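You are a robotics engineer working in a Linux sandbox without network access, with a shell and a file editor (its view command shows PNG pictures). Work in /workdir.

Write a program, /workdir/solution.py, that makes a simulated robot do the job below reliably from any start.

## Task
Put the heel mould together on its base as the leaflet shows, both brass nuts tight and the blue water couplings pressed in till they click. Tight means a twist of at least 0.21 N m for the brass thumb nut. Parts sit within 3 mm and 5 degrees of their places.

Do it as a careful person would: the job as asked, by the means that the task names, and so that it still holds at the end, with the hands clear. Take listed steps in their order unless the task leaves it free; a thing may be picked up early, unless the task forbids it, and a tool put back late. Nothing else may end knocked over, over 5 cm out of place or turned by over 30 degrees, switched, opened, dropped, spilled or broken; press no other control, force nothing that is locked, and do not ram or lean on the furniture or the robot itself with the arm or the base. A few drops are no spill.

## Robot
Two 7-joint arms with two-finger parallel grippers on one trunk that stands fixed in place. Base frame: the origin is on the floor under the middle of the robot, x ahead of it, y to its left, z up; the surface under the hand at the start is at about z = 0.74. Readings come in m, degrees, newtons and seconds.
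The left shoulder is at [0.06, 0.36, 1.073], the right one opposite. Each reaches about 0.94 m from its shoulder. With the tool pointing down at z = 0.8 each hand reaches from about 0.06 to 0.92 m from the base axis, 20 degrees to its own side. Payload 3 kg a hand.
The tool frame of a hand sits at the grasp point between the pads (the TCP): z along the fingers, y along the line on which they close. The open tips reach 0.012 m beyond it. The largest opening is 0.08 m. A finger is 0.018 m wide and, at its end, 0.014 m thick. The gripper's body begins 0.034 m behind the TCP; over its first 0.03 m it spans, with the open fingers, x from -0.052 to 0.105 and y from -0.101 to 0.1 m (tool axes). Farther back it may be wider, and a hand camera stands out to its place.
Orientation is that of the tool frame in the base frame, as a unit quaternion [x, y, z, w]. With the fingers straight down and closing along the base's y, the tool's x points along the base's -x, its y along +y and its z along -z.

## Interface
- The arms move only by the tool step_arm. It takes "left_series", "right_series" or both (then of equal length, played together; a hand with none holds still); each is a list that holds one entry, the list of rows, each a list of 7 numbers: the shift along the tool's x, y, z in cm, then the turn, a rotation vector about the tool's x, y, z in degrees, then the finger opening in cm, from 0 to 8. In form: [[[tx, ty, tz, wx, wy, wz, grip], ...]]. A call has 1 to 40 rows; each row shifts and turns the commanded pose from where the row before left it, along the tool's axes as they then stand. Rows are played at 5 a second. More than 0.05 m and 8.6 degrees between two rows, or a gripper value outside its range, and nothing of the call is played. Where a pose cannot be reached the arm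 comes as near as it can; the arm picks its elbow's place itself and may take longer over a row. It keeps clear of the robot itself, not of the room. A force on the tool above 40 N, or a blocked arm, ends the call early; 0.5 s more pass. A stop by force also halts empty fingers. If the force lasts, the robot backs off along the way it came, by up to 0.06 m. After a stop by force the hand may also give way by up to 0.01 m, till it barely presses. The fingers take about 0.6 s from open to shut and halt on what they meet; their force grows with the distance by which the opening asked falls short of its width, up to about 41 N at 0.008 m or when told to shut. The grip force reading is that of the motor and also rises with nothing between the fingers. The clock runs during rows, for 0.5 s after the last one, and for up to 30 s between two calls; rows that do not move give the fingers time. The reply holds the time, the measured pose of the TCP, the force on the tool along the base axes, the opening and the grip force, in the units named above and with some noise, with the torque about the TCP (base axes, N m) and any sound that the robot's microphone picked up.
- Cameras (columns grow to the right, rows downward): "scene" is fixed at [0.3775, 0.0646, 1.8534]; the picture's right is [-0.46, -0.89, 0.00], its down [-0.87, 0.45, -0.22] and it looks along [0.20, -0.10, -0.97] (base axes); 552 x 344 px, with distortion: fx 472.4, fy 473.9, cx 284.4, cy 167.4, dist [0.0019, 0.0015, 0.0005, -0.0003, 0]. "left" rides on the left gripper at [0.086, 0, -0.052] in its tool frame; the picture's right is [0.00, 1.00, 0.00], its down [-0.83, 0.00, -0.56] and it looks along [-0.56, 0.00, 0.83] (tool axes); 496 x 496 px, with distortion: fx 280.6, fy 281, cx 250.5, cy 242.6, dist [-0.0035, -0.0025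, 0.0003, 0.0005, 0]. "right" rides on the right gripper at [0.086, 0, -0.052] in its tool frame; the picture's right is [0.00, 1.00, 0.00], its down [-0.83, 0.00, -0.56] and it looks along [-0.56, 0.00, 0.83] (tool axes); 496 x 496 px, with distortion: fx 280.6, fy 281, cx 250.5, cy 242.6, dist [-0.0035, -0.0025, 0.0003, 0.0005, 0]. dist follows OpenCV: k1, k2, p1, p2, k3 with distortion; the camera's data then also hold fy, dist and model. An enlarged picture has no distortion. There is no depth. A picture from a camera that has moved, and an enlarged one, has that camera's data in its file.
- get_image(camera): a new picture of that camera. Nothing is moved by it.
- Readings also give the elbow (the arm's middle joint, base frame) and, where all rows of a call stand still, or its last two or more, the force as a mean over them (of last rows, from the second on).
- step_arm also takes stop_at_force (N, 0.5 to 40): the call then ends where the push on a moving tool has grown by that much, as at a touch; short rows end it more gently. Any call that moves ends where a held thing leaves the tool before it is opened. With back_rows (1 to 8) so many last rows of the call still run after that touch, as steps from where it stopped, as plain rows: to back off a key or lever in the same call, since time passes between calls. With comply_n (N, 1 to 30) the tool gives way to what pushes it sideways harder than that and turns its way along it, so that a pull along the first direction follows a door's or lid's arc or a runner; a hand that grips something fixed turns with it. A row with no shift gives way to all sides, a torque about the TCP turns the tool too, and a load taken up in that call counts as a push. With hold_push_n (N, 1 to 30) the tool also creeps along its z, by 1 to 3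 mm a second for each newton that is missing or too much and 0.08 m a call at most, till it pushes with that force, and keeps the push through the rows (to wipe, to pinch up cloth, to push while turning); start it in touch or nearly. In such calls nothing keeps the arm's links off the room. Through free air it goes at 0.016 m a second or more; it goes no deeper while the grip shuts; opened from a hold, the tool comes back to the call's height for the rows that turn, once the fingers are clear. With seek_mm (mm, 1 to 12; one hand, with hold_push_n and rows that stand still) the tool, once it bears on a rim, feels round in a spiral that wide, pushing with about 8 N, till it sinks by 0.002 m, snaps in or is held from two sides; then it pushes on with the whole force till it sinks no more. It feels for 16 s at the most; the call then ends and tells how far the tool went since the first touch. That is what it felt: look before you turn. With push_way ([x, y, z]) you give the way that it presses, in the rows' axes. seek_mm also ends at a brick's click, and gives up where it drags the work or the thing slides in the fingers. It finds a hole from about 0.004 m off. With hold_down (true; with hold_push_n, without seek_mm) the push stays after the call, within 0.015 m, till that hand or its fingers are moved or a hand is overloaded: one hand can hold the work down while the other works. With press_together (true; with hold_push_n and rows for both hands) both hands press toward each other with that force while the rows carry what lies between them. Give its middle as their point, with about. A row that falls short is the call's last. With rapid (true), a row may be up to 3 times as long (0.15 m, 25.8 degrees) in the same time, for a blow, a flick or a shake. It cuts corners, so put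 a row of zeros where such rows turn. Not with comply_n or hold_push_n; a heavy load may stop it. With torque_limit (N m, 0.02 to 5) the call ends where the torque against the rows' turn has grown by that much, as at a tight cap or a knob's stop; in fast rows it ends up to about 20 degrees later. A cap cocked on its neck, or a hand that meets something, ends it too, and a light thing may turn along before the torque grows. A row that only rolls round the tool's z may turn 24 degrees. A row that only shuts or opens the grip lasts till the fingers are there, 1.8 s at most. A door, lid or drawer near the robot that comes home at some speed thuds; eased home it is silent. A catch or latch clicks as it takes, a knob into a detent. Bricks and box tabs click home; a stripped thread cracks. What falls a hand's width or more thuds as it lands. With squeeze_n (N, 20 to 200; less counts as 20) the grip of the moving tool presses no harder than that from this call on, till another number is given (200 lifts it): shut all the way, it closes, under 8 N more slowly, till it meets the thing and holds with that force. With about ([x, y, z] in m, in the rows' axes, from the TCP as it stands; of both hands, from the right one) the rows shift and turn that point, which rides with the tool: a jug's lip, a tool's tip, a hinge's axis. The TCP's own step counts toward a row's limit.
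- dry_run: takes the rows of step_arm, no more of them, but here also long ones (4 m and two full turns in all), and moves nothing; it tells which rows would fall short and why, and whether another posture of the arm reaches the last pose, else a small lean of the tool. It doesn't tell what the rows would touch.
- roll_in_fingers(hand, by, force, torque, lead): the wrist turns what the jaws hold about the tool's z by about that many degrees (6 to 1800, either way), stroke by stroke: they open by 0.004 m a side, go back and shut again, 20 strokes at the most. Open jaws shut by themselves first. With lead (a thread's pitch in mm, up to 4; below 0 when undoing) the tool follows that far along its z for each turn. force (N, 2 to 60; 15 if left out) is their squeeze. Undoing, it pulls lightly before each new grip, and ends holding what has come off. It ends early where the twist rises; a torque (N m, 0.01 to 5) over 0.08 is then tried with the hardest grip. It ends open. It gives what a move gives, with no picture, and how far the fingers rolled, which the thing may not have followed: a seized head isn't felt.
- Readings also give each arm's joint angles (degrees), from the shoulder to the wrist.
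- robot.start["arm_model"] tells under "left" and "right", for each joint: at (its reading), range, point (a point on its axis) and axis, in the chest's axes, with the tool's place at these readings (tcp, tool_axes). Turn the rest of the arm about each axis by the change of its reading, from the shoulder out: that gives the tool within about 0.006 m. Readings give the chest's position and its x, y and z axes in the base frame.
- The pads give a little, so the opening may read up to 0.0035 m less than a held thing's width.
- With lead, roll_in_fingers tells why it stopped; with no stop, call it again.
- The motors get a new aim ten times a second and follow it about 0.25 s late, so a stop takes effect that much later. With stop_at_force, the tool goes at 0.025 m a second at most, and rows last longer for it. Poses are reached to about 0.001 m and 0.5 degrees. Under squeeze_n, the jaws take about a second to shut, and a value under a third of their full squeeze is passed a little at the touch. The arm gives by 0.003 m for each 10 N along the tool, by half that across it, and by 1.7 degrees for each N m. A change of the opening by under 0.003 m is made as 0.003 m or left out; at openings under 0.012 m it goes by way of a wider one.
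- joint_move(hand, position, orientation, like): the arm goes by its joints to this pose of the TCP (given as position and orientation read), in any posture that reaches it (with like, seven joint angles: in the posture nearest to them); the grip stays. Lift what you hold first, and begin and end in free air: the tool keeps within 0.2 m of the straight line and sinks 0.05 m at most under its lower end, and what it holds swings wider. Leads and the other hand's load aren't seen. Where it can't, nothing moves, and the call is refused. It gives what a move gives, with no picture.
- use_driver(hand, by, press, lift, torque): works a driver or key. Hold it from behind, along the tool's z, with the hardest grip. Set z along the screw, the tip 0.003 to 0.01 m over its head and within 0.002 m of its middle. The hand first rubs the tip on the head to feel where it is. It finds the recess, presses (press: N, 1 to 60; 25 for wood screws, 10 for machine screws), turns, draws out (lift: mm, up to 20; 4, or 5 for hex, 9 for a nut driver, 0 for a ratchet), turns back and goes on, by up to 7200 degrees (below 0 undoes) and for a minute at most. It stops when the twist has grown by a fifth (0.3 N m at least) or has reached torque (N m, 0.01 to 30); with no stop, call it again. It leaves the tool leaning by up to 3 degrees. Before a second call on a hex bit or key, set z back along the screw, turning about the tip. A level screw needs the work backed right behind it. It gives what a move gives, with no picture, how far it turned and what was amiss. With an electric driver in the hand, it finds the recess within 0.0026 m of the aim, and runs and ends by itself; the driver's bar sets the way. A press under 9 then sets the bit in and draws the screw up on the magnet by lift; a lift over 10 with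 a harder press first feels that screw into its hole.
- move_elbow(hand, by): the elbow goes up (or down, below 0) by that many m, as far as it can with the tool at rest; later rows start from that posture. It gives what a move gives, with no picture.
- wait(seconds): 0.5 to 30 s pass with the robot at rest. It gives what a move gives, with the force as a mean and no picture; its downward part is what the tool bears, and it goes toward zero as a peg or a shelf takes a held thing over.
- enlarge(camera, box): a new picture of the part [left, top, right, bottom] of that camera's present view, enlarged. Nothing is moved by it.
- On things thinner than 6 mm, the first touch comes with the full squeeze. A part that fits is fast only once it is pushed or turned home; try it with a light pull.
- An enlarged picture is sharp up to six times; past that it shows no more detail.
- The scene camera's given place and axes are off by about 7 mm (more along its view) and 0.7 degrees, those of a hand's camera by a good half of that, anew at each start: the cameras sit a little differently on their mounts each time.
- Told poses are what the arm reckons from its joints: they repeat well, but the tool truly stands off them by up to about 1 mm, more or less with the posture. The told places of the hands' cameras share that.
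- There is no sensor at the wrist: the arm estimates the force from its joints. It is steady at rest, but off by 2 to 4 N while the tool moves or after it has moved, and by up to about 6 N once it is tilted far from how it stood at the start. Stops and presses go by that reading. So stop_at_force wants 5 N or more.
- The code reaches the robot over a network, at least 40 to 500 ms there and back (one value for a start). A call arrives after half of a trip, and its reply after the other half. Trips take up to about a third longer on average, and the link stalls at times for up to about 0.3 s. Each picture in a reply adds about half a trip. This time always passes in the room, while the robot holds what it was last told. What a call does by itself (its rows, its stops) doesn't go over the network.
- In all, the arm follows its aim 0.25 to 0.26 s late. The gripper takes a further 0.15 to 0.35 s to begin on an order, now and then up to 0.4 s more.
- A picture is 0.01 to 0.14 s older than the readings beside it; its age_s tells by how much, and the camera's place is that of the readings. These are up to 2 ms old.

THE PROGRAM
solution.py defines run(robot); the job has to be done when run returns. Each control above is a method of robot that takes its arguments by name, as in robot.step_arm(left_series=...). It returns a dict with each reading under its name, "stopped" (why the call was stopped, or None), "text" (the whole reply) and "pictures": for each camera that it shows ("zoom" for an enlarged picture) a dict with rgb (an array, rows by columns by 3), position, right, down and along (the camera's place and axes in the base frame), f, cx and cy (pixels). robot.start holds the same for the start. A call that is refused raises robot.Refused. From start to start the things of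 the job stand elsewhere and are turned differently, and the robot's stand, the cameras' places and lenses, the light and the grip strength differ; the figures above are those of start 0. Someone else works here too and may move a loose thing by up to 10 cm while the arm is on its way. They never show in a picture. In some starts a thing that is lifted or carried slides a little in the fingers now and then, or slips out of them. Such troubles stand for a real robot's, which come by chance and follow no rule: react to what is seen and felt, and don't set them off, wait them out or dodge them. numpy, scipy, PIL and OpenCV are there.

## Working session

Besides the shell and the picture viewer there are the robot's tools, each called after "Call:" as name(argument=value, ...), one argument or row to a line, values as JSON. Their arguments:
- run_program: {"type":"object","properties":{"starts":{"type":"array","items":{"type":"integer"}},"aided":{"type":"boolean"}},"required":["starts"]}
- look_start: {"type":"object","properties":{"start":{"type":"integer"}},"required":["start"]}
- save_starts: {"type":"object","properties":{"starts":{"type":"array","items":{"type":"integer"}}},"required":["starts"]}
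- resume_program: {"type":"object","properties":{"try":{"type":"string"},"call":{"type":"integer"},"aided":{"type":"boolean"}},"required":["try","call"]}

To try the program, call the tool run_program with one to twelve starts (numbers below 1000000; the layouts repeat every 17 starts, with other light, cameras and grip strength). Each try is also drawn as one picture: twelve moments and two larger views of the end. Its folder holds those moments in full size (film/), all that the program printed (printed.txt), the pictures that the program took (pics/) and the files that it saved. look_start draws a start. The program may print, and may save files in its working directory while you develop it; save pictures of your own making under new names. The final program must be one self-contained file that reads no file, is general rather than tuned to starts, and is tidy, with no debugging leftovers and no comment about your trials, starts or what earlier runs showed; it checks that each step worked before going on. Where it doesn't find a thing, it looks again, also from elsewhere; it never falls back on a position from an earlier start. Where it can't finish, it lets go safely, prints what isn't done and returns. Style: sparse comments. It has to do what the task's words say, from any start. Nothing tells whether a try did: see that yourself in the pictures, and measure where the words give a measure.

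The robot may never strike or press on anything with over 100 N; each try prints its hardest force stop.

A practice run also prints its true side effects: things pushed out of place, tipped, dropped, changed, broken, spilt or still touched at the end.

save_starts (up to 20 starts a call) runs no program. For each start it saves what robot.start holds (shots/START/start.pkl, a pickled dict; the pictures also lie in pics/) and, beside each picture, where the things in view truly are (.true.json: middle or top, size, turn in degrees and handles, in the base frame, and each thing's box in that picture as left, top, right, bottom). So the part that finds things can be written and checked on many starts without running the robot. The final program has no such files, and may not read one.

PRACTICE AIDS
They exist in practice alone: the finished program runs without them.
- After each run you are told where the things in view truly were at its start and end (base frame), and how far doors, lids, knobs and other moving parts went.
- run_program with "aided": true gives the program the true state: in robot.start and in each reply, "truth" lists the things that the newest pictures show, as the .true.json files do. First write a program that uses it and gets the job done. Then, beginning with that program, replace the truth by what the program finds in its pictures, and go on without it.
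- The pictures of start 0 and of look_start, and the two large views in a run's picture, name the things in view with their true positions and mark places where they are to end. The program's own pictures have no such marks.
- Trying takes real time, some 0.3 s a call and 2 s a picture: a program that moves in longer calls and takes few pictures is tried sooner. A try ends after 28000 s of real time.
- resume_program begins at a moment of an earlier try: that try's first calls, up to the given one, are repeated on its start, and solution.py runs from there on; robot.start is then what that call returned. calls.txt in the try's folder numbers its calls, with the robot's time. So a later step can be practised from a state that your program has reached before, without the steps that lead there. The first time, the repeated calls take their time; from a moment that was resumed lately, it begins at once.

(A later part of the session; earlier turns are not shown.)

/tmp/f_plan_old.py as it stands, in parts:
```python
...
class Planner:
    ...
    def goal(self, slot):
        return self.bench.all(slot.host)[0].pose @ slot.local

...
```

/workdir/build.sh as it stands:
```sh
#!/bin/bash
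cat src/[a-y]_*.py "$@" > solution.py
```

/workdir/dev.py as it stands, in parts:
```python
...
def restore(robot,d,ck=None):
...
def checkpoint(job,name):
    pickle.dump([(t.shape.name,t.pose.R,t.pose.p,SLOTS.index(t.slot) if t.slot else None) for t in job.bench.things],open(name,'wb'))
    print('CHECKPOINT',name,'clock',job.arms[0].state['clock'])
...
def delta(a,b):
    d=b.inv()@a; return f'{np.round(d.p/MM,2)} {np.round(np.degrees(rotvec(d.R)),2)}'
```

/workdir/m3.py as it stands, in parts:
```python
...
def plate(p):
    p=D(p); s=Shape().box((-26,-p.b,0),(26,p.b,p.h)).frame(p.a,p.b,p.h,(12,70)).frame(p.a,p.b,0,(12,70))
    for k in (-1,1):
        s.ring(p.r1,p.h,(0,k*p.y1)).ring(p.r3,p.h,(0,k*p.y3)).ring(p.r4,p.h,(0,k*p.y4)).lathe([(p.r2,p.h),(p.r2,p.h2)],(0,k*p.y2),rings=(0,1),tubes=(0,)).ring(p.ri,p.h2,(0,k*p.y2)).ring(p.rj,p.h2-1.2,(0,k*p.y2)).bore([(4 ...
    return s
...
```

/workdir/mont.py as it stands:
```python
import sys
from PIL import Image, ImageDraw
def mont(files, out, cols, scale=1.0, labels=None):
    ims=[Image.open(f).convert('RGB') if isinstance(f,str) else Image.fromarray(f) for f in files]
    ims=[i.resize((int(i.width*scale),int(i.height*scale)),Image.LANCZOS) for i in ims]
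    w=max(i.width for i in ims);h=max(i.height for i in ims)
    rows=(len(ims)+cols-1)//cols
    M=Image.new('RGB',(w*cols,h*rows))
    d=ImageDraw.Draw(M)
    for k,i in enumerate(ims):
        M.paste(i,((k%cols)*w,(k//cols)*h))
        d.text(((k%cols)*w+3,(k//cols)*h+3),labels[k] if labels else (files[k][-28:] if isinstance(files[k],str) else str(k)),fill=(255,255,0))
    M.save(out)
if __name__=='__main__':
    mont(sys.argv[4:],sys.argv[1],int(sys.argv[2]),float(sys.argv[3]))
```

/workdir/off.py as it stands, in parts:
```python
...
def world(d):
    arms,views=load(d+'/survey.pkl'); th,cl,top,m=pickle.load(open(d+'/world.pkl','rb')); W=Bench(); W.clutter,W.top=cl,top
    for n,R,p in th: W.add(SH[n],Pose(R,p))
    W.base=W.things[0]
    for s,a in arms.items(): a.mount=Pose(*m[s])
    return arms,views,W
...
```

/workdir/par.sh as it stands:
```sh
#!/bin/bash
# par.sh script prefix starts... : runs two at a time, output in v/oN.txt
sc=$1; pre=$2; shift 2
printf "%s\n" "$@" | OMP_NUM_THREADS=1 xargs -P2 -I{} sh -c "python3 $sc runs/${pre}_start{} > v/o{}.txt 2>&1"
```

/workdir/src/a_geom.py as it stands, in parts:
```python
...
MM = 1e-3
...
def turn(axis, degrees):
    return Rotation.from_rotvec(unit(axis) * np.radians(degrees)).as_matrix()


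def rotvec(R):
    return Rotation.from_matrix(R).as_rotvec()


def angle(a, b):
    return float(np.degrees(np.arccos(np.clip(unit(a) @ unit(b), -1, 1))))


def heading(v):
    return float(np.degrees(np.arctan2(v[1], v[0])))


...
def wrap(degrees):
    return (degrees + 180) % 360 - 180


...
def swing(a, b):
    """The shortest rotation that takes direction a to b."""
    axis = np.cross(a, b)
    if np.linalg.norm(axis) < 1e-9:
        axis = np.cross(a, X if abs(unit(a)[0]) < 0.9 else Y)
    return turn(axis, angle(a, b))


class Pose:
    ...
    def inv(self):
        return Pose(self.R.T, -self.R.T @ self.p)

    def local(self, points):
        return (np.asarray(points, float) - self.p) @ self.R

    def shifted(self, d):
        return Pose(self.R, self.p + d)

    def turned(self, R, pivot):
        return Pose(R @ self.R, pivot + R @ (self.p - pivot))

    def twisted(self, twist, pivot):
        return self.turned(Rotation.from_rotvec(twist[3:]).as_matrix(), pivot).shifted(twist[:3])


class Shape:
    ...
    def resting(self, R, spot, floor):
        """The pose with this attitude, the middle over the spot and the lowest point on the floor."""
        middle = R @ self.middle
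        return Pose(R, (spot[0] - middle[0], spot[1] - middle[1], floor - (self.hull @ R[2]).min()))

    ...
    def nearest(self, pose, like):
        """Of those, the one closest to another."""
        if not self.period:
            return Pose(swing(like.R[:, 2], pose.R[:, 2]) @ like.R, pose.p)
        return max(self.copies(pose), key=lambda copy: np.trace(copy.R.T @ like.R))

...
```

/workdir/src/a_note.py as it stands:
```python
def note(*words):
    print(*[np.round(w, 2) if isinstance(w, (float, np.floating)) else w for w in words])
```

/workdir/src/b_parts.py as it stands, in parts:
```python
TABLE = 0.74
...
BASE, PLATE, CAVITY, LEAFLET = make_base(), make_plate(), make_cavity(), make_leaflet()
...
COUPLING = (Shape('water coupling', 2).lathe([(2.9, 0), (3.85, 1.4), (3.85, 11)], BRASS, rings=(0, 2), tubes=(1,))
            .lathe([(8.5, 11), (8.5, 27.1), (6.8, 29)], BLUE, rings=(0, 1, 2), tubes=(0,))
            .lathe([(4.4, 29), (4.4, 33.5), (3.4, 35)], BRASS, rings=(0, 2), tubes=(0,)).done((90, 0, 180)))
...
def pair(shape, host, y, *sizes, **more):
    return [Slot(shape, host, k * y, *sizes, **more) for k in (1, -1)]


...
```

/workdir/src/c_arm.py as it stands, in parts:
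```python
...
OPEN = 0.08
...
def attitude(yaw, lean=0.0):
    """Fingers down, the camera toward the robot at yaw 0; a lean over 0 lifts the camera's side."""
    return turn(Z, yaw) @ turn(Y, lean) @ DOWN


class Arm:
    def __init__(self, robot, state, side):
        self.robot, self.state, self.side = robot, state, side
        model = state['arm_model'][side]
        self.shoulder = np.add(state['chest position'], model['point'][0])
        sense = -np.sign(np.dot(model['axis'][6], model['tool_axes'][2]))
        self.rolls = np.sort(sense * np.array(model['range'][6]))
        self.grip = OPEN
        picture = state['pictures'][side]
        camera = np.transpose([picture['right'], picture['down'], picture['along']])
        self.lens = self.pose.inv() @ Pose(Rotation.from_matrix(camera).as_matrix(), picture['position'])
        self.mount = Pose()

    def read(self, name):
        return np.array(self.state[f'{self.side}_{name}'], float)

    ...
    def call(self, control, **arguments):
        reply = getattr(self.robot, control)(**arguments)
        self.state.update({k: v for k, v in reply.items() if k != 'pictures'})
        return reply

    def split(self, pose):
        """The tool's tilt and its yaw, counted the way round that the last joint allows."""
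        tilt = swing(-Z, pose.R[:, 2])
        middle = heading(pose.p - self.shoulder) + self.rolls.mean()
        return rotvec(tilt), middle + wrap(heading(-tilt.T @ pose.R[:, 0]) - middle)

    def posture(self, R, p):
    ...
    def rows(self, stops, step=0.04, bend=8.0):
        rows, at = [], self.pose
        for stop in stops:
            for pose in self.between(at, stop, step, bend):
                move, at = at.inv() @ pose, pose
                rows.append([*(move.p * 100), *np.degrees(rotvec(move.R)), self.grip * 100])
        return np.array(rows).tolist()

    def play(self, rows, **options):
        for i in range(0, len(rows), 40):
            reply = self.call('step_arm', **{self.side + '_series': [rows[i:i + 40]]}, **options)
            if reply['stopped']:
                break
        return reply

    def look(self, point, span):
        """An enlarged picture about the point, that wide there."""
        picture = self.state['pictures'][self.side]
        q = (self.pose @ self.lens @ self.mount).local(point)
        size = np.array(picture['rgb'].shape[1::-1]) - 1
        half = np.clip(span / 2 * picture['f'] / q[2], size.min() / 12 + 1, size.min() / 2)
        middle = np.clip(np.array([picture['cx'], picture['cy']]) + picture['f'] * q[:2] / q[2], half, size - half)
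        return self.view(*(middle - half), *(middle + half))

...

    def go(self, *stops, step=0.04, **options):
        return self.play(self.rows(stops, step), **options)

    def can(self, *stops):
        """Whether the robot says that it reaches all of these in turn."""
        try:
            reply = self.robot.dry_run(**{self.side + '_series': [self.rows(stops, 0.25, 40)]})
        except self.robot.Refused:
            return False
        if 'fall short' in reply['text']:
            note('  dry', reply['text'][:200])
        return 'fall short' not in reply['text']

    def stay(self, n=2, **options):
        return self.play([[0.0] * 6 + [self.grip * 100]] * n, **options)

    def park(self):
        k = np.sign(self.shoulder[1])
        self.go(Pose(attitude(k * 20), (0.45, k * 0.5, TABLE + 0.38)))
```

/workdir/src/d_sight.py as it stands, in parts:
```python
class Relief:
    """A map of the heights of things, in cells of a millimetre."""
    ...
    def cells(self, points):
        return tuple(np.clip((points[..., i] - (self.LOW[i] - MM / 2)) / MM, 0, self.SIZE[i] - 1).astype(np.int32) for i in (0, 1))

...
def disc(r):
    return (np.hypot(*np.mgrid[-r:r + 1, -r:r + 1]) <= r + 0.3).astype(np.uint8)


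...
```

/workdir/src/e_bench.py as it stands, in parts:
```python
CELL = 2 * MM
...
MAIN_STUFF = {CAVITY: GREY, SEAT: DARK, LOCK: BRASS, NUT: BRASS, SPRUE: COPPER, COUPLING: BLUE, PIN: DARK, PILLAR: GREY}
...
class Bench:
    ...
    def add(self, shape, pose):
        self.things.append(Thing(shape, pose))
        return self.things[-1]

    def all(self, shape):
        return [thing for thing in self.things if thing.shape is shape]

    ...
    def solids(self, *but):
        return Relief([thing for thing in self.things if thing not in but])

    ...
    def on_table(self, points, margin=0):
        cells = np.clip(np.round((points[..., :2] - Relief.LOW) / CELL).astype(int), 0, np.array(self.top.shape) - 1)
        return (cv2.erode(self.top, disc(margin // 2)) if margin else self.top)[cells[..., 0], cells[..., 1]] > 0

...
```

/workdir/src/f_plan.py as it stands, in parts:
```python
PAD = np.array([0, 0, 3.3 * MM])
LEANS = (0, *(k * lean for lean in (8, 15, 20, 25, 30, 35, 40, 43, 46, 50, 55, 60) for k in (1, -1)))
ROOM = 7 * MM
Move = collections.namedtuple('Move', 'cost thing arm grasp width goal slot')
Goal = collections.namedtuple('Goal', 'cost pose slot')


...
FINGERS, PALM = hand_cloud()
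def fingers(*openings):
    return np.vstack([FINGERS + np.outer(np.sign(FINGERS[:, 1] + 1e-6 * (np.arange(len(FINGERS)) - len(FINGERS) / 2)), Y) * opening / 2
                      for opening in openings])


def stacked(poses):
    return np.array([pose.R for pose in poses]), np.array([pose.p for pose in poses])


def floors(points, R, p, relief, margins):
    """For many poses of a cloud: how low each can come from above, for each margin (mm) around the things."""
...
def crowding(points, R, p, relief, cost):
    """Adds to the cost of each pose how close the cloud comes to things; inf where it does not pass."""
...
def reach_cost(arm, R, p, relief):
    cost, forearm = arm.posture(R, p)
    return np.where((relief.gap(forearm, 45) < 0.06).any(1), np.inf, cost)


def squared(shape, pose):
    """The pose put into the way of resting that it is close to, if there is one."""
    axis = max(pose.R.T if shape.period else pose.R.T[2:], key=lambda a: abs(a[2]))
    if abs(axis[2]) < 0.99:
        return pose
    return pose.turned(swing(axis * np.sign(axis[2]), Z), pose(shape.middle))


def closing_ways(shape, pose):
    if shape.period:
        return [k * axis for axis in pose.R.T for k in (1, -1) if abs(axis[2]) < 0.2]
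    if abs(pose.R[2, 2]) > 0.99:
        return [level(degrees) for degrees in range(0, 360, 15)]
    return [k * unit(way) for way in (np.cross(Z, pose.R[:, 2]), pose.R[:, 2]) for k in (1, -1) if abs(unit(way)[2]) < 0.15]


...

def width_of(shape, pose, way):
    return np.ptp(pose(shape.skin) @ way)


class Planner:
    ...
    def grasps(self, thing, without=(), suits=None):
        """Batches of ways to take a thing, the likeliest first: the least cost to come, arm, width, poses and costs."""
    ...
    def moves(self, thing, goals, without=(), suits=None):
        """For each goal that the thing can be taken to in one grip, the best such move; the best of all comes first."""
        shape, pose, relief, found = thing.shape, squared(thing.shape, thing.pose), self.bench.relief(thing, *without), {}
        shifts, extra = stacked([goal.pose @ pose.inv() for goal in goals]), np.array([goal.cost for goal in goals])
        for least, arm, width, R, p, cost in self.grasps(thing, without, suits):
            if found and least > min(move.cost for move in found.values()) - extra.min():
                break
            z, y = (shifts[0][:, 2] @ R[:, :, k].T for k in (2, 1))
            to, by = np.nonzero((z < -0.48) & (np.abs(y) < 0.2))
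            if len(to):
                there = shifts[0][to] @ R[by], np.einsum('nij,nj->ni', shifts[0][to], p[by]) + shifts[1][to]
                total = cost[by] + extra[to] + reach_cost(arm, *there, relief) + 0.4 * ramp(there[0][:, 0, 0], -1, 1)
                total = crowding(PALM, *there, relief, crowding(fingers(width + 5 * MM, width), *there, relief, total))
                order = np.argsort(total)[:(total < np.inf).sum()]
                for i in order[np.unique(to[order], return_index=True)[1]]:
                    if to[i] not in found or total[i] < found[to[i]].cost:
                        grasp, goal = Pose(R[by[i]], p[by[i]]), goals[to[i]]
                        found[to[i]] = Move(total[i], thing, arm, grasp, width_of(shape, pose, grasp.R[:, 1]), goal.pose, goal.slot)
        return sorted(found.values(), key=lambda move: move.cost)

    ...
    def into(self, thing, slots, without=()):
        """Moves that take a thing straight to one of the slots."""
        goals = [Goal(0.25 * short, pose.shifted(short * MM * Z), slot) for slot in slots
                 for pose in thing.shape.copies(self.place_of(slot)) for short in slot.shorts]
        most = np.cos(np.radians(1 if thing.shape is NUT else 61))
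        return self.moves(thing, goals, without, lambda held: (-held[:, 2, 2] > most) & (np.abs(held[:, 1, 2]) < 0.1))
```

Call:
resume_program(
  try="012_start34",
  call=60,
)

```text
start 34: the program ran to its end; ended at 189 s after 78 calls; force stops 0; side effects: none; picture: runs/014_start34/film.png
truly, at the start (base frame, m): mould cover plate middle [0.778, 0.012, 0.748], turned -87.0 degrees; core pin middle [0.53, 0.297, 0.758], turned -72.0 degrees; cavity block middle [0.441, 0.255, 0.766], turned -45.0 degrees; cavity block middle [0.607, 0.206, 0.766], turned 114.0 degrees; brass locking block middle [0.701, 0.085, 0.761], turned 149.0 degrees; seat core middle [0.526, -0.12, 0.748], turned -84.0 degrees; guide pillar middle [0.762, 0.305, 0.792], turned -80.0 degrees; copper sprue bush middle [0.545, 0.106, 0.756], turned 67.0 degrees; core pin middle [0.717, -0.061, 0.758], turned -55.0 degrees; cavity block middle [0.55, -0.224, 0.766], turned -36.0 degrees; cavity block middle [0.499, -0.319, 0.766], turned -139.0 degrees; brass locking block middle [0.701, -0.193, 0.761], turned 58.0 degrees; seat core middle [0.465, -0.203, 0.748], turned 34.0 degrees; guide pillar middle [0.765, -0.275, 0.792], turned -90.0 degrees; copper sprue bush middle [0.803, -0.337, 0.756], turned 126.0 degrees; brass thumb nut middle [0.418, 0.126, 0.749], turned -39.0 degrees
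truly, at the end (base frame, m): mould cover plate middle [0.778, 0.012, 0.748], turned -87.0 degrees; core pin middle [0.635, 0.038, 0.764], turned -41.0 degrees; cavity block middle [0.441, 0.255, 0.766], turned -45.0 degrees; cavity block middle [0.635, -0.013, 0.786], turned 90.0 degrees; brass locking block middle [0.701, 0.085, 0.761], turned 149.0 degrees; seat core middle [0.526, -0.12, 0.748], turned -84.0 degrees; guide pillar middle [0.762, 0.305, 0.792], turned -80.0 degrees; copper sprue bush middle [0.545, 0.106, 0.756], turned 67.0 degrees; core pin middle [0.635, -0.027, 0.764], turned -55.0 degrees; cavity block middle [0.635, 0.023, 0.786], turned -90.0 degrees; cavity block middle [0.499, -0.319, 0.766], turned -139.0 degrees; brass locking block middle [0.701, -0.193, 0.761], turned 58.0 degrees; seat core middle [0.465, -0.203, 0.748], turned 34.0 degrees; guide pillar middle [0.765, -0.275, 0.792], turned -90.0 degrees; copper sprue bush middle [0.803, -0.337, 0.756], turned 126.0 degrees; brass thumb nut middle [0.418, 0.126, 0.749], turned -39.0 degrees
-32 mm right yaw -30 lean 0 z 29.2
look [0.89 0.94 9.33] [-0.03 -0.44 -0.04] [0. 0. 0.]
down None [-0.32  0.01  1.27] [-0.06 -0.22 -0.09] [0.3 0.2 1.9] [ 0.02  0.04 -0.08]
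shut 0.0146 0.0158 41.2 [0.2 0.5 1.8] [-0.06 -0.03  0.16]
lift None 0.0146 [ 0.7 -0.4 -0.2] [0.21 0.12 0.12]
hand [0.86 0.92 6.33] [ 0.01 -0.41  0.2 ] [ 0.01 -1.24 -0.  ]
host [ 0.83  0.93 21.69] [-0.3  -0.14 -0.23]
insert None [ 0.21 -0.05 -0.29] [-0.9 -1.4  5.2] [-0.03  0.05  0.16] 
open 0.0206 [-0.5 -1.1  5.5] [-0.06  0.1   0.15]
after [0.93 0.93 8.56] [-0.07 -0.01 -0.02] [ 0.06 -0.21 -0.  ]
CHECKPOINT ck1.pkl clock 91.2
== core pin at +32 mm left yaw -60 lean 0 z 29.4
look [ 0.92  0.97 10.02] [-0.25  0.07  0.01] [0. 0. 0.]
down None [-0.09  0.13 -0.14] [ 0.1  -0.06  0.  ] [ 0.8 -0.7  1.3] [ 0.17 -0.01  0.03]
shut 0.0144 0.0158 41.2 [ 0.7 -0.7  1.3] [ 0.19 -0.01  0.03]
lift None 0.0144 [-1.5 -2.1  0.3] [ 0.21 -0.12 -0.17]
hand [0.91 0.98 7.17] [-0.34  0.02  0.01] [-0.12 -0.52 -0.  ]
host [ 0.82  0.97 22.32] [-0.27  0.21  0.06]
insert None [ 0.05  0.01 -0.2 ] [ 0.1 -1.8  1.6] [ 0.35 -0.05 -0.07] 
open 0.0204 [ 0.4 -1.8  0.9] [ 0.29  0.05 -0.07]
after [0.91 0.98 8.72] [-0.08  0.13 -0.5 ] [-0.14 -0.1  -0.  ]
CHECKPOINT ck2.pkl clock 123.2
== cavity block at -18 mm left yaw -66 lean 0 z 48.8
look [ 0.93  0.99 14.74] [-0.16 -0.5   0.16] [0.  0.  0.1]
down None [-0.57  0.17 -0.14] [-0.1   0.06 -0.11] [-2.1 -1.8  1.3] [ 0.21 -0.44  0.  ]
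shut 0.0538 0.054 40.9 [-1.5 -1.7  1.3] [ 0.16 -0.39  0.08]
lift None 0.0538 [-0.4 -1.3 -2.3] [ 0.19 -0.08 -0.33]
hand [ 0.93  0.99 14.06] [-0.53 -0.06 -0.6 ] [-0.15  0.28  0.11]
host [ 0.8   0.98 18.69] [-0.76  0.38  0.29]
insert None [ 0.48 -0.46  0.72] [-2.3 -1.7  6.6] [ 0.57 -0.06 -0.17] 
open 0.0588 [-0.3 -2.8  1.8] [ 0.45 -0.09 -0.14]
after [ 0.91  0.99 12.87] [-0.34 -0.07  0.6 ] [ 0.02 -0.15 -0.06]
CHECKPOINT ck3.pkl clock 152.7
== cavity block at +18 mm right yaw 144 lean 0 z 48.2
look [ 0.8   0.99 12.28] [-0.6   0.28  0.2 ] [-0.   -0.   -0.39]
down None [-0.5  -0.4   0.31] [0.22 0.29 0.04] [-0.3 -0.7  1.9] [0.04 0.2  0.14]
shut 0.0538 0.054 40.8 [-0.9 -1.2  3.1] [0.11 0.33 0.23]
lift None 0.0538 [-0.6 -0.9 -0.9] [ 0.24 -0.04  0.12]
hand [ 0.72  0.99 10.33] [ 0.47 -0.78 -0.06] [ 0.01 -0.19 -0.12]
host [ 0.7   0.97 12.87] [ 0.8  -0.93 -0.24]
insert None [-0.31 -0.29  0.35] [-2.5 -2.1  7.5] [-0.04  0.14  0.2 ] 
open 0.0588 [ 0.5 -0.2  1.4] [0.02 0.08 0.14]
after [ 0.89  0.99 10.93] [ 0.05 -0.39  0.27] [ 0.4  -0.71  0.09]
CHECKPOINT ck4.pkl clock 189.3
```

```bash
cd /workdir && R=runs/014_start34; python3 mont.py v/a.png 4 0.38 $R/1a.png $R/1b.png $R/1c.png $R/1d.png $R/4a.png $R/4b.png $R/4c.png $R/4d.png; tail -22 $R/calls.txt | tr '\n' ';'
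```

```text
117 152.7 s step_arm;118 152.7 s enlarge;119 159.7 s step_arm;120 159.8 s dry_run;121 167.1 s step_arm;122 167.2 s enlarge;123 168.5 s step_arm;124 169.2 s step_arm;125 171.0 s step_arm;126 172.8 s step_arm;127 174.7 s step_arm;128 175.9 s step_arm;129 176.0 s dry_run;130 179.5 s step_arm;131 179.5 s enlarge;132 179.8 s enlarge;133 180.7 s step_arm;134 185.1 s step_arm;135 186.5 s step_arm;136 188.0 s step_arm;137 189.3 s step_arm;138 189.3 s enlarge;
```

View /workdir/v/a.png

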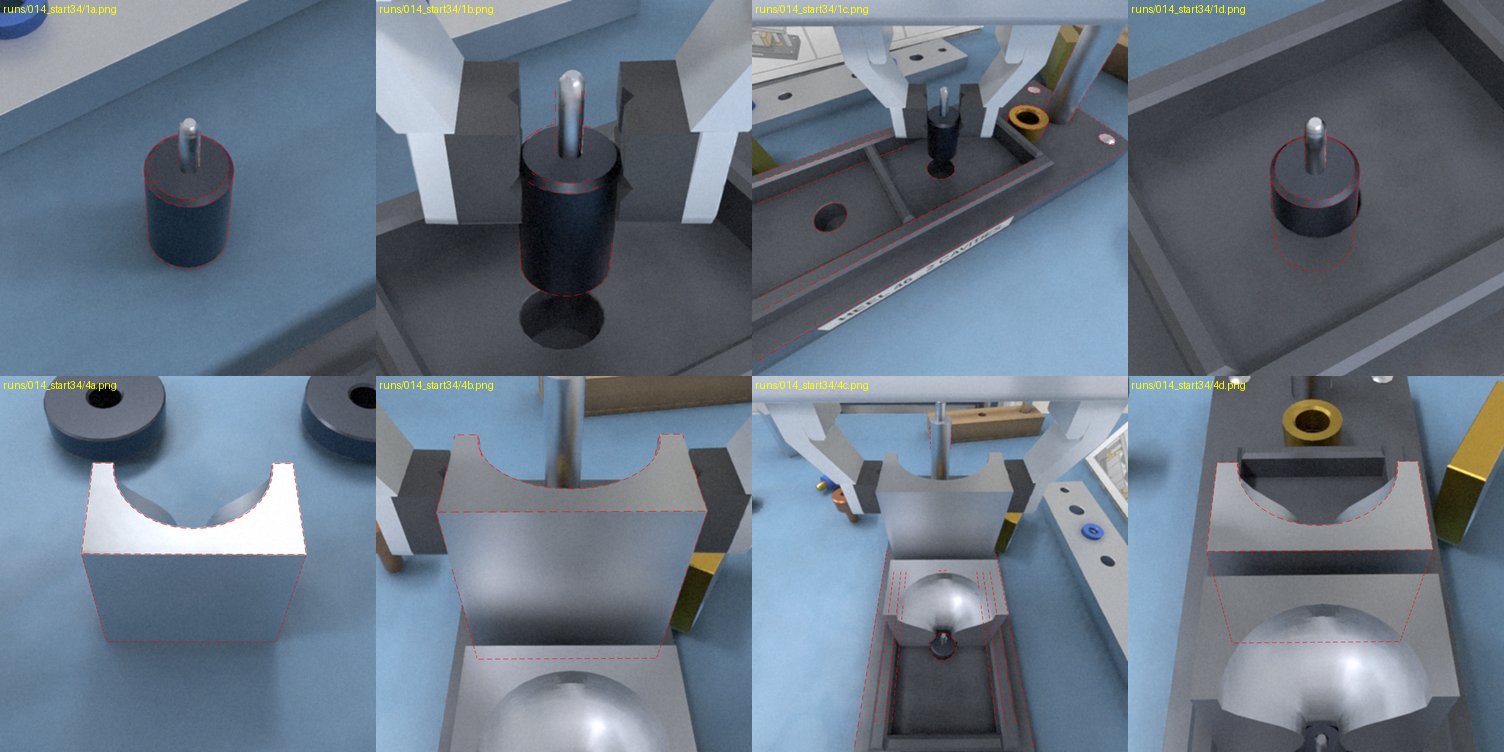

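```bash
cd /workdir && cat > e6.py <<'E'
def run(robot):
    job=restore(robot,'012_start34'); arm=job.arms[0]
    aim=Pose(attitude(0),(.5,.2,.95)); arm.go(aim); print('a',delta(arm.pose,aim)); arm.stay(3); print('stay',delta(arm.pose,aim)); arm.call('wait',seconds=2); print('wait',delta(arm.pose,aim))
    aim=arm.pose; rng=np.random.default_rng(1)
    for i in range(10):
        d=rng.normal(size=3)*.02*(1 if i<6 else .03); w=rng.normal(size=3)*(2.5 if i<6 else 0)
        d=np.clip(d,-.028,.028)
        arm.play([[*(d*100),*w,8.]]); aim=aim@Pose(Rotation.from_rotvec(np.radians(w)).as_matrix(),d); s=delta(arm.pose,aim)
        if i%2: arm.call('wait',seconds=1.5); s+=' wait '+delta(arm.pose,aim)
        print(i,(d/MM).round(1),s)
    print(arm.state['text'])
E
./build.sh dev.py e6.py
```

```text
(no output)
```

Call:
resume_program(
  try="012_start34",
  call=60,
)

```text
start 34: the program ran to its end; ended at 86 s after 18 calls; force stops 0; side effects: none; picture: runs/015_start34/film.png
truly, at the start (base frame, m): mould cover plate middle [0.778, 0.012, 0.748], turned -87.0 degrees; core pin middle [0.53, 0.297, 0.758], turned -72.0 degrees; cavity block middle [0.441, 0.255, 0.766], turned -45.0 degrees; cavity block middle [0.607, 0.206, 0.766], turned 114.0 degrees; brass locking block middle [0.701, 0.085, 0.761], turned 149.0 degrees; seat core middle [0.526, -0.12, 0.748], turned -84.0 degrees; guide pillar middle [0.762, 0.305, 0.792], turned -80.0 degrees; copper sprue bush middle [0.545, 0.106, 0.756], turned 67.0 degrees; core pin middle [0.717, -0.061, 0.758], turned -55.0 degrees; cavity block middle [0.55, -0.224, 0.766], turned -36.0 degrees; cavity block middle [0.499, -0.319, 0.766], turned -139.0 degrees; brass locking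 block middle [0.701, -0.193, 0.761], turned 58.0 degrees; seat core middle [0.465, -0.203, 0.748], turned 34.0 degrees; guide pillar middle [0.765, -0.275, 0.792], turned -90.0 degrees; copper sprue bush middle [0.803, -0.337, 0.756], turned 126.0 degrees; brass thumb nut middle [0.418, 0.126, 0.749], turned -39.0 degrees
truly, at the end (base frame, m): mould cover plate middle [0.778, 0.012, 0.748], turned -87.0 degrees; core pin middle [0.53, 0.297, 0.758], turned -72.0 degrees; cavity block middle [0.441, 0.255, 0.766], turned -45.0 degrees; cavity block middle [0.607, 0.206, 0.766], turned 114.0 degrees; brass locking block middle [0.701, 0.085, 0.761], turned 149.0 degrees; seat core middle [0.526, -0.12, 0.748], turned -84.0 degrees; guide pillar middle [0.762, 0.305, 0.792], turned -80.0 degrees; copper sprue bush middle [0.545, 0.106, 0.756], turned 67.0 degrees; core pin middle [0.717, -0.061, 0.758], turned -55.0 degrees; cavity block middle [0.55, -0.224, 0.766], turned -36.0 degrees; cavity block middle [0.499, -0.319, 0.766], turned -139.0 degrees; brass locking block middle [0.701, -0.193, 0.761], turned 58.0 degrees; seat core middle [0.465, -0.203, 0.748], turned 34.0 degrees; guide pillar middle [0.765, -0.275, 0.792], turned -90.0 degrees; copper sprue bush middle [0.803, -0.337, 0.756], turned 126.0 degrees; brass thumb nut middle [0.418, 0.126, 0.749], turned -39.0 degrees
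a [ 0.  -1.6 -1.3] [0.23 0.   0.  ]
stay [ 0.  -0.8 -1.1] [ 0.23 -0.11 -0.11]
wait [-0.1 -0.8 -1.1] [ 0.23 -0.11 -0.11]
0 [ 6.9 16.4  6.6] [ 0.08  0.22 -0.27] [ 0.05 -0.08 -0.09]
1 [-10.7  11.6   7.3] [ 0.25 -0.11 -0.26] [-0.14  0.15  0.05] wait [ 0.54 -0.03 -0.04] [-0.14  0.03  0.05]
2 [-14.7  -3.3  -9.6] [0.19 0.42 0.26] [-0.02  0.14  0.36]
3 [-15.6  -5.1   0.2] [ 1.07  0.25 -0.93] [-0.03 -0.12  0.03] wait [ 0.93  0.45 -0.44] [-0.02 -0.11 -0.09]
4 [-28.  -28.   -3.5] [ 0.14 -0.52 -0.25] [-0.12  0.19  0.13]
5 [ 28.  -22.2  -7.6] [-0.24  0.4   0.06] [-0.08 -0.06 -0.07] wait [-0.25  0.09 -0.12] [-0.2   0.06  0.04]
6 [-0.3 -1.   0.1] [-0.09 -0.31 -0.17] [-0.19  0.06 -0.08]
7 [-0.  -0.6 -0.1] [-0.13  0.37 -0.13] [-0.19  0.06 -0.08] wait [-0.13  0.37 -0.13] [-0.19  0.06 -0.08]
8 [0.4 0.5 0.2] [ 0.46  0.44 -0.12] [-0.2   0.06  0.04]
9 [ 0.5 -0.6  0.5] [ 0.23  0.15 -0.58] [-0.19  0.06 -0.08] wait [ 0.24  0.25 -0.58] [-0.19  0.06 -0.08]
clock: 85.9
left_position: [0.5306, 0.166, 0.9551]
left_orientation: [0.052, 0.996, -0.021, -0.07]
left_ft_force: [-0.5, -1.0, 1.1]
left_mean force: [-0.51, -0.9, 1.08]
left_moment: [0.15, -0.26, -0.16]
left_gripper_width: 0.0799
left_gripper_force: 0.0
left_joint angles: [-13.0, 6.9, 34.4, 128.5, 1.2, 52.7, 14.6]
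left_elbow: [0.1729, 0.3379, 1.3788]
right_position: [0.4493, -0.4988, 1.1205]
right_orientation: [0.174, 0.985, 0.0, 0.002]
right_ft_force: [0.4, -0.3, 1.4]
right_mean force: [0.44, -0.34, 1.39]
right_moment: [0.04, 0.11, -0.01]
right_gripper_width: 0.0799
right_gripper_force: 0.0
right_joint angles: [-35.7, -26.5, 14.1, 137.4, 6.7, 68.3, -5.5]
right_elbow: [0.015, -0.303, 1.3911]
chest position: [-0.0, 0.0, 1.073]
chest axes: [[1.0, 0.0, 0.0], [0.0, 1.0, 0.0], [0.0, 0.0, 1.0]]
```

```bash
cd /workdir
python3 - <<'E'
p='/workdir/src/c_arm.py'; s=open(p).read()
s=s.replace('''        self.grip = OPEN
''','''        self.grip, self.aim = OPEN, self.pose
''')
s=s.replace('''        self.state.update({k: v for k, v in reply.items() if k != 'pictures'})
        return reply
''','''        self.state.update({k: v for k, v in reply.items() if k != 'pictures'})
        return reply

    def act(self, control, **arguments):
        """A control that moves the hand by itself."""
        reply = self.call(control, hand=self.side, **arguments)
        self.aim = self.pose
        return reply
''')
s=s.replace('''        rows, at = [], self.pose
''','''        rows, at = [], self.aim
''')
old=s[s.index("    def play(self"):s.index("    def look(self")]
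s=s.replace(old,'''    def play(self, rows, end, **options):
        """Rows start from the commanded pose, which is not told: it is reckoned, and drawn toward the readings."""
        for i in range(0, len(rows), 40):
            reply = self.call('step_arm', **{self.side + '_series': [rows[i:i + 40]]}, **options)
            if reply['stopped']:
                break
        miss = np.r_[self.pose.p - end.p, rotvec(self.pose.R @ end.R.T)]
        lost = reply['stopped'] or 'hold_push_n' in options or np.linalg.norm(miss[:3]) > 6 * MM
        self.aim = self.pose if lost else end.twisted(0.25 * miss, end.p)
        return reply

''')
old=s[s.index("    def go(self"):]
s=s.replace(old,'''    def go(self, *stops, step=0.04, **options):
        return self.play(self.rows(stops, step), stops[-1], **options)

    def can(self, *stops):
        """Whether the robot says that it reaches all of these in turn."""
        try:
            reply = self.robot.dry_run(**{self.side + '_series': [self.rows(stops, 0.25, 40)]})
        except self.robot.Refused as refusal:
            note('  dry refused', refusal)
            return False
        if 'fall short' in reply['text']:
            note('  dry', reply['text'][:200])
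        return 'fall short' not in reply['text']

    def stay(self, n=2, **options):
        return self.go(*[self.aim] * n, **options)

    def open(self, width):
        self.grip = float(np.clip(width, 0, OPEN))
        self.stay(3)

    def press(self, force, rows=10, **options):
        """Pushes straight down, however the tool leans."""
        return self.stay(rows, hold_push_n=force, push_way=(-self.aim.R[2]).tolist(), **options)

    @property
    def width(self):
        return float(self.read('gripper_width'))

    @property
    def home(self):
        k = np.sign(self.shoulder[1])
        return Pose(attitude(k * 20), (0.45, k * 0.5, TABLE + 0.38))
''')
open(p,'w').write(s)

p='/workdir/src/f_plan.py'; s=open(p).read()
s=s.replace('''Move = collections.namedtuple('Move', 'cost thing arm grasp width goal slot')
Goal = collections.namedtuple('Goal', 'cost pose slot')
''','''Goal = collections.namedtuple('Goal', 'cost pose settled slot')
Move = collections.namedtuple('Move', 'cost thing arm grasp width goal')
Pull = collections.namedtuple('Pull', 'cost arm opening start end')
''')
s=s.replace('''                        grasp, goal = Pose(R[by[i]], p[by[i]]), goals[to[i]]
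                        found[to[i]] = Move(total[i], thing, arm, grasp, width_of(shape, pose, grasp.R[:, 1]), goal.pose, goal.slot)
''','''                        grasp = Pose(R[by[i]], p[by[i]])
                        found[to[i]] = Move(total[i], thing, arm, grasp, np.ptp(pose(shape.skin) @ grasp.R[:, 1]), goals[to[i]])
''')
s=s.replace('''def width_of(shape, pose, way):
    return np.ptp(pose(shape.skin) @ way)
''','''def tippings(shape, R, axis):
    """Turns about a level axis after which the part can be let go: the turn, that at which it settles, and a cost."""
    degrees, hull = np.arange(-200, 201), (shape.hull - shape.centre) @ R.T
    height = -(np.outer(np.cos(np.radians(degrees)), hull @ Z) + np.outer(np.sin(np.radians(degrees)), hull @ np.cross(Z, axis))).min(1)
    bends = np.diff(np.sign(np.diff(height)))
    crests = np.r_[-200, degrees[1:-1][bends < 0], 200]
    for rest in degrees[1:-1][(bends > 0) & (np.abs(degrees[1:-1]) < 135) & (np.abs(degrees[1:-1]) > 5)]:
        toward = (rest - crests) * np.sign(rest)
        for short in (0, 8, 14, 20, 28):
            if short == 0 or short < toward[toward > 0].min() - 9:
                yield rest - np.sign(rest) * short, rest, short / 12 + 4 * (np.abs(toward).min() < 11)
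''')
s=s.replace('''goals = [Goal(0.25 * short, pose.shifted(short * MM * Z), slot) for slot in slots''','''goals = [Goal(0.25 * short, pose.shifted(short * MM * Z), pose, slot) for slot in slots''')
s+='''
    def spots(self, thing, most):
        """Roomy places on the table within easy reach, with their costs."""
        bench = self.bench
        free = (bench.relief(thing).map[::2, ::2] == 0) & (cv2.erode(bench.top, disc(20)) > 0) | (bench.top == 0)
        rim = cv2.erode(bench.top, disc(20)) > 0
        room = cv2.distanceTransform((bench.relief(thing).map[::2, ::2] == 0).astype(np.uint8), cv2.DIST_L2, 5) * CELL
        x, y = np.indices(room.shape) * CELL + np.reshape(Relief.LOW, (2, 1, 1))
        merit = np.minimum(room, 0.13) / 0.03 - np.hypot((x - 0.43) / 0.14, y / 0.2) ** 2
        merit = ((merit + 20) * rim * (room > min(thing.shape.radius, 0.03) + 0.02)).astype(np.float32)
        found = []
        while len(found) < most and merit.max() > 0:
            cell = np.unravel_index(merit.argmax(), merit.shape)
            found.append((np.array([x[cell], y[cell]]), (24.4 - merit[cell]) / 2))
            merit[np.hypot(x - x[cell], y - y[cell]) < 0.06] = 0
        return found

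    def aside(self, thing, tip=False):
        """Moves that put a thing on a free part of the table: as it is, or tipped so that it stands more nearly upright."""
        shape, pose, relief = thing.shape, squared(thing.shape, thing.pose), self.bench.relief(thing)
        flat = min((swing(pose.R @ rest[2], Z) @ pose.R if shape.period else turn(Z, heading(pose.R[:, 2])) @ rest
                    for rest in shape.rests), key=lambda R: angle(R[:, 2], pose.R[:, 2]))
        turns = [(pose.R, pose.R, 0)]
        if tip:
            ways = [way for way in closing_ways(shape, pose) if 0 <= heading(way) + 1 < 180 and abs(way @ pose.R[:, 2]) < 0.5]
            turns = [(turn(way, at) @ pose.R, turn(way, rest) @ pose.R, cost) for way in ways
                     for at, rest, cost in tippings(shape, pose.R, way) if (turn(way, rest) @ pose.R)[2, 2] > pose.R[2, 2] + 0.5]
        goals = []
        for spot, price in self.spots(thing, 12 if shape is PLATE else 3 if tip else 5):
            for (R, settled, cost), yaw in itertools.product(turns, range(0, 360, 15 if len(turns) < 9 else 45)):
                poses = [shape.resting(turn(Z, yaw) @ attitude, spot, TABLE) for attitude in (R, settled)]
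                goals.append(Goal(price + cost, *poses, None))
        if not goals:
            return []
        R, p = stacked([goal.pose for goal in goals])
        close = floors(shape.skin[:300], R, p, relief, (12, 30, 50)) > p[:, 2:] + 2 * MM
        goals = [goal._replace(cost=goal.cost + 1.5 * near.sum()) for goal, near in zip(goals, close)
                 if not near[0] and self.bench.on_table(goal.pose(shape.skin[:60])).all()]
        return self.moves(thing, goals) if goals else []

    def by_way_of_table(self, thing, slots):
        """Moves onto the table from where the thing can be taken to a slot, or else is more nearly upright."""
        moves = self.aside(thing) + (self.aside(thing, True) if thing.pose.R[2, 2] < 0.9 else [])
        start, tried, found = thing.pose, set(), []
        for move in sorted(moves, key=lambda move: move.cost - 2 * move.goal.settled.R[2, 2]):
            settled = move.goal.settled
            key = (*np.round(settled(thing.shape.middle)[:2], 2), *np.round(1.5 * settled.R[:, 2]))
            if key not in tried and len(tried) < 14 and sum(cost < 25 for cost, _ in found) < 4:
                tried.add(key)
                thing.pose = settled
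                onward = self.into(thing, slots)
                thing.pose = start
                found.append((move.cost + (onward[0].cost if onward else 50 - 20 * settled.R[2, 2]), move))
        return [move for _, move in sorted(found, key=lambda pair: pair[0])]

    def can_take(self, thing, without=()):
        return any(len(batch[-1]) for batch in self.grasps(thing, without))

    def pulls(self, plate, line, without=()):
        """Ways to draw the plate toward the base, with the fingers behind it, till its middle is on the line (m behind the base)."""
        base, found = self.bench.base.pose, []
        pose = base.inv() @ PLATE.nearest(plate.pose, base)
        around, including = self.bench.relief(plate, *without), self.bench.relief(*without)

        def behind(y):
            return pose.p[0] + (y - pose.p[1]) * pose.R[0, 1] / pose.R[1, 1] - line
        for opening, yaw, lean in itertools.product((OPEN, 0), (0, 180), LEANS):
            R, tips, stops, cost = attitude(yaw, lean), fingers(opening), [], []
            low = tips @ R.T - ((0, 0, (tips @ R.T)[:, 2].min() - 3 * MM))
            height, front = 3 * MM - (tips @ R.T)[:, 2].min(), low[low[:, 2] < 12 * MM, 0].min()
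            for along in np.arange(-8, 9) * 15 * MM:
                feet = pose.p[1] + along + np.array([-1, 1]) * (opening / 2 + 7 * MM)
                end = np.sign(along) * 0.143 + pose.p[1]
                if abs(along) < opening / 2 - 5 * MM:
                    stop, gain = 0, max(0, behind(pose.p[1])) + abs(behind(feet[0]) - behind(feet[1]))
                else:
                    lever = (0.143 + np.abs(feet - pose.p[1]).min()) / 0.286
                    gain = min((behind(end) + 8 * MM) / 2, behind(pose.p[1])) if abs(along) < 0.13 - opening / 2 else 0
                    stop = behind(feet[np.abs(feet - pose.p[1]).argmin()]) - 2 * gain * lever
                back = max(behind(feet[0]), behind(feet[1])) + 5 * MM
                stops.append([(line + 0.026 - front + x, pose.p[1] + along, height) for x in (back, (back + stop) / 2, stop)])
                cost.append(abs(lean) / 25 + abs(along) / 0.05 + (opening == 0) - gain / 0.005 if gain > 3 * MM else np.inf)
            stops, Rs = base(stops), np.tile(base.R @ R, (len(stops), 1, 1))
            for arm in self.arms:
                total = cost + reach_cost(arm, Rs, stops[:, 0], including)
                for i, relief in enumerate((including, around, around)):
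                    total = crowding(np.vstack([tips, PALM]), Rs, stops[:, i], relief, total)
                found += [Pull(total[i], arm, opening, Pose(Rs[i], stops[i, 0]), Pose(Rs[i], stops[i, 2])) for i in np.flatnonzero(total < np.inf)]
        return sorted(found, key=lambda pull: pull.cost)
'''
s=s.replace('''        free = (bench.relief(thing).map[::2, ::2] == 0) & (cv2.erode(bench.top, disc(20)) > 0) | (bench.top == 0)
''','')
s=s.replace('''        flat = min((swing(pose.R @ rest[2], Z) @ pose.R if shape.period else turn(Z, heading(pose.R[:, 2])) @ rest
                    for rest in shape.rests), key=lambda R: angle(R[:, 2], pose.R[:, 2]))
''','')
open(p,'w').write(s)
E
cat > t8.py <<'E'
exec(open('off.py').read())
arms,v,W=world(sys.argv[1]); P=Planner(W,list(arms.values()))
def desc(T):
    z=T.R[:,2]; yaw=heading(T.R[:,1])-90; return f'yaw {wrap(yaw):.0f} lean {np.degrees(np.arcsin(T.R[2,0])):.0f} z {(T.p[2]-TABLE)*1e3:.0f}'
pl=W.all(PLATE)[0]; B=W.base.pose
loose=[t for t in W.things if t.shape in MAIN_STUFF]
gap=[t for t in loose if 0.04<B.local(t.middle)[0]<0.2 and abs(B.local(t.middle)[1]-B.local(pl.middle)[1])<0.16]
print('base',B.p.round(3),'plate',B.local(pl.middle).round(3),'gap',[(t.shape.name,P.can_take(t)) for t in gap])
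for t in gap: W.things.remove(t)
for i in range(5):
    t0=time.time(); M=P.aside(pl)
    if M:
        m=M[0]; print('aside',m.arm.side,round(m.cost,1),desc(m.grasp),(pl.pose.local(m.grasp(PAD))/MM).round(),m.goal.pose.p.round(3),round(heading(m.goal.pose.R[:,0])),round(time.time()-t0,1)); break
    U=P.pulls(pl,0.095)
    if not U: print('no pull',P.can_take(pl),P.can_take(pl,loose),len(P.pulls(pl,.095,loose))); break
    u=U[0]; al=pl.pose.local(u.start.p)[1]; print('pull',u.arm.side,round(u.cost,1),u.opening,desc(u.start),round(al,3),round(np.linalg.norm(u.start.p-u.end.p),3),round(time.time()-t0,1))
    q=B.inv()@PLATE.nearest(pl.pose,B); al=B.local(u.start.p)[1]-q.p[1]
    if abs(al)<u.opening/2-.005: q=Pose(np.eye(3),(0.095,q.p[1],0))
    else:
        d=np.linalg.norm(u.start.p-u.end.p)-.005; lever=.143+abs(al)-u.opening/2-.007
        q=q.turned(turn(Z,np.sign(al)*np.degrees(d/lever)),q((0,-np.sign(al)*.143,0)))
    pl.pose=B@q; print('   now',q.p.round(3),round(heading(q.R[:,0]),1))
E
./par.sh t8.py 012 34 40 42 46 47 49; ./par.sh t8.py 013 18 19 20 21 22 24 26 27 28 31 33; for s in 34 18 19 20 21 22 40 24 42 26 27 28 46 47 31 49 33; do echo "== $((s%17))"; cat v/o$s.txt; done
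```

```text
== 0
base [0.635 0.005 0.74 ] plate [0.143 0.007 0.008] gap [('locking block', True), ('core pin', True)]
pull left -8.3 0.08 yaw -180 lean 30 z 18 -0.002 0.055 0.6
   now [0.095 0.007 0.   ] 0.0
aside left 2.4 yaw -90 lean 0 z 17 [ 0. -0. 14.] [ 0.326 -0.134  0.74 ] 15 0.5
== 1
base [0.685 0.105 0.74 ] plate [ 0.141 -0.005  0.008] gap [('sprue bush', True), ('water coupling', True), ('water coupling', True)]
pull left -7.0 0.08 yaw 180 lean 25 z 18 0.0 0.051 0.5
   now [ 0.095 -0.005  0.   ] 0.0
aside left 2.5 yaw -90 lean 0 z 17 [ 0.  0. 14.] [ 0.356 -0.134  0.74 ] 15 0.5
== 2
base [0.735 0.104 0.74 ] plate [ 0.143 -0.021  0.009] gap [('core pin', True)]
no pull False False 0
== 3
base [0.684 0.006 0.74 ] plate [0.129 0.003 0.009] gap [('locking block', True)]
pull left -4.4 0.08 yaw -180 lean 25 z 18 0.032 0.043 0.5
   now [0.095 0.003 0.   ] 0.0
aside left 4.0 yaw 90 lean 25 z 16 [ 0.  0. 14.] [0.344 0.07  0.74 ] -180 1.2
== 4
base [0.685 0.056 0.74 ] plate [0.141 0.047 0.008] gap [('thumb nut', True), ('sprue bush', True), ('water coupling', True)]
pull left -7.8 0.08 yaw 180 lean 25 z 18 0.002 0.053 0.5
   now [0.095 0.047 0.   ] 0.0
aside left 2.2 yaw -90 lean 0 z 17 [ 0.  0. 14.] [ 0.334 -0.03   0.74 ] 0 0.4
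== 5
base [ 0.636 -0.145  0.74 ] plate [0.136 0.029 0.009] gap []
pull right -8.3 0.08 yaw -0 lean -15 z 17 -0.002 0.049 0.7
   now [0.095 0.029 0.   ] 0.0
aside right 2.5 yaw 90 lean 15 z 15 [ 0.  0. 12.] [ 0.312 -0.008  0.74 ] -15 0.5
== 6
base [0.686 0.004 0.74 ] plate [ 0.115 -0.058  0.008] gap [('locking block', True)]
pull right -2.4 0.08 yaw 180 lean 25 z 18 0.001 0.026 0.6
   now [ 0.095 -0.058  0.   ] 0.0
aside right 3.2 yaw -90 lean 15 z 15 [ 0.  0. 12.] [ 0.328 -0.008  0.74 ] 165 1.0
== 7
base [ 0.634 -0.144  0.74 ] plate [ 0.137 -0.031  0.008] gap [('sprue bush', True), ('sprue bush', True)]
pull right -6.4 0.08 yaw 0 lean -15 z 17 0.015 0.048 0.6
   now [ 0.095 -0.031  0.   ] 0.0
aside right 3.7 yaw -90 lean 15 z 15 [ 0. -0. 12.] [0.262 0.048 0.74 ] -180 0.6
== 8
base [ 0.635 -0.044  0.74 ] plate [ 0.141 -0.022  0.008] gap [('core pin', True), ('core pin', True)]
pull right -8.4 0.08 yaw 0 lean -15 z 17 -0.001 0.053 0.6
   now [ 0.095 -0.022  0.   ] 0.0
aside right 4.6 yaw 90 lean 0 z 15 [ 0.  0. 12.] [0.372 0.226 0.74 ] -60 0.4
== 9
base [ 0.634 -0.045  0.74 ] plate [ 0.125 -0.001  0.007] gap [('locking block', True), ('water coupling', False)]
pull right -5.0 0.08 yaw 0 lean -15 z 17 -0.0 0.035 0.6
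   now [ 0.095 -0.001  0.   ] 0.0
aside right 1.9 yaw 90 lean 0 z 17 [ 0.  0. 14.] [0.342 0.026 0.74 ] 0 0.4
== 10
base [ 0.636 -0.045  0.74 ] plate [0.124 0.024 0.008] gap [('water coupling', True), ('core pin', True)]
pull right -4.8 0.08 yaw -180 lean 20 z 17 0.0 0.035 0.7
   now [0.095 0.024 0.   ] 0.0
aside left 3.7 yaw -90 lean 0 z 17 [ 0. -0. 14.] [ 0.28  -0.064  0.74 ] 0 1.6
== 11
base [ 0.634 -0.044  0.74 ] plate [ 0.133 -0.003  0.008] gap [('water coupling', False), ('core pin', True)]
pull right -7.1 0.08 yaw 0 lean -15 z 17 -0.002 0.045 0.7
   now [ 0.095 -0.003  0.   ] 0.0
aside right 2.8 yaw 90 lean 0 z 17 [ 0.  0. 14.] [0.272 0.104 0.74 ] -15 0.5
== 12
base [ 0.636 -0.044  0.74 ] plate [ 0.125 -0.001  0.008] gap [('thumb nut', True)]
pull right -4.8 0.08 yaw 0 lean -15 z 17 -0.0 0.035 0.6
   now [ 0.095 -0.001  0.   ] 0.0
aside right 2.6 yaw 90 lean 0 z 17 [ 0.  0. 14.] [0.312 0.038 0.74 ] -15 0.8
== 13
base [0.634 0.055 0.74 ] plate [0.104 0.051 0.008] gap []
aside left 6.7 yaw -84 lean -8 z 18 [ 0. 15. 15.] [ 0.292 -0.032  0.74 ] 6 0.4
== 14
base [0.634 0.054 0.74 ] plate [0.133 0.051 0.008] gap [('cavity block', True)]
pull left -7.2 0.08 yaw -0 lean -15 z 17 0.001 0.045 0.6
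   now [0.095 0.051 0.   ] 0.0
aside left 2.3 yaw -90 lean 0 z 17 [ 0.  0. 14.] [ 0.336 -0.028  0.74 ] 30 1.1
== 15
base [ 0.635 -0.044  0.74 ] plate [ 0.137 -0.     0.008] gap [('thumb nut', True), ('core pin', True)]
pull right -7.9 0.08 yaw -180 lean 25 z 18 0.002 0.05 0.6
   now [ 0.095 -0.     0.   ] 0.0
aside right 2.4 yaw 90 lean 0 z 17 [ 0. -0. 14.] [0.334 0.06  0.74 ] -15 0.9
== 16
base [0.685 0.056 0.74 ] plate [0.134 0.009 0.009] gap [('water coupling', False)]
pull left -5.6 0.08 yaw 180 lean 25 z 18 -0.001 0.045 0.5
   now [0.095 0.009 0.   ] 0.0
aside left 3.3 yaw 90 lean 25 z 16 [-0. -0. 14.] [0.33  0.064 0.74 ] 180 0.9
```

```bash
cd /workdir && cat > t6.py <<'E'
exec(open('off.py').read())
ims=[]
for d in sys.argv[1:]:
    arms,v,W=world('runs/'+d)
    m=W.relief().map; im=cv2.applyColorMap(np.clip(m*2200,0,255).astype(np.uint8),cv2.COLORMAP_TURBO)[...,::-1].copy(); im[cv2.resize(W.top,m.shape[::-1])==0]//=2
    im[(W.clutter>0)&(W.solids().map==0)]//=np.array([1,2,1],np.uint8)
    r,c=W.relief().cells(W.base.pose.p)
    ims.append(im[r-120:r+280,c-370:c+370][::-1,::-1].copy())
    for t in W.all(COUPLING): print(d,(W.base.pose.local(t.middle)/MM).round(),t.pose.R[:,2].round(2))
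mont(ims,'v/a.png',2,1.0)
E
python3 t6.py 013_start19 013_start26 013_start28 013_start33
```

```text
013_start19 [-190.  -62.    9.] [0.09 1.   0.  ]
013_start19 [-159.  121.    8.] [-0.78 -0.62 -0.  ]
013_start26 [111. 341.   9.] [-0.84  0.54 -0.  ]
013_start26 [165. -67.   8.] [-0.54  0.84 -0.  ]
013_start28 [  30. -367.    8.] [-0.23 -0.97  0.  ]
013_start28 [ 58. 141.   9.] [-0.6 -0.8  0. ]
013_start33 [61. 48.  9.] [ 0.6 -0.8  0. ]
013_start33 [ -56. -201.    9.] [0.88 0.48 0.  ]
```

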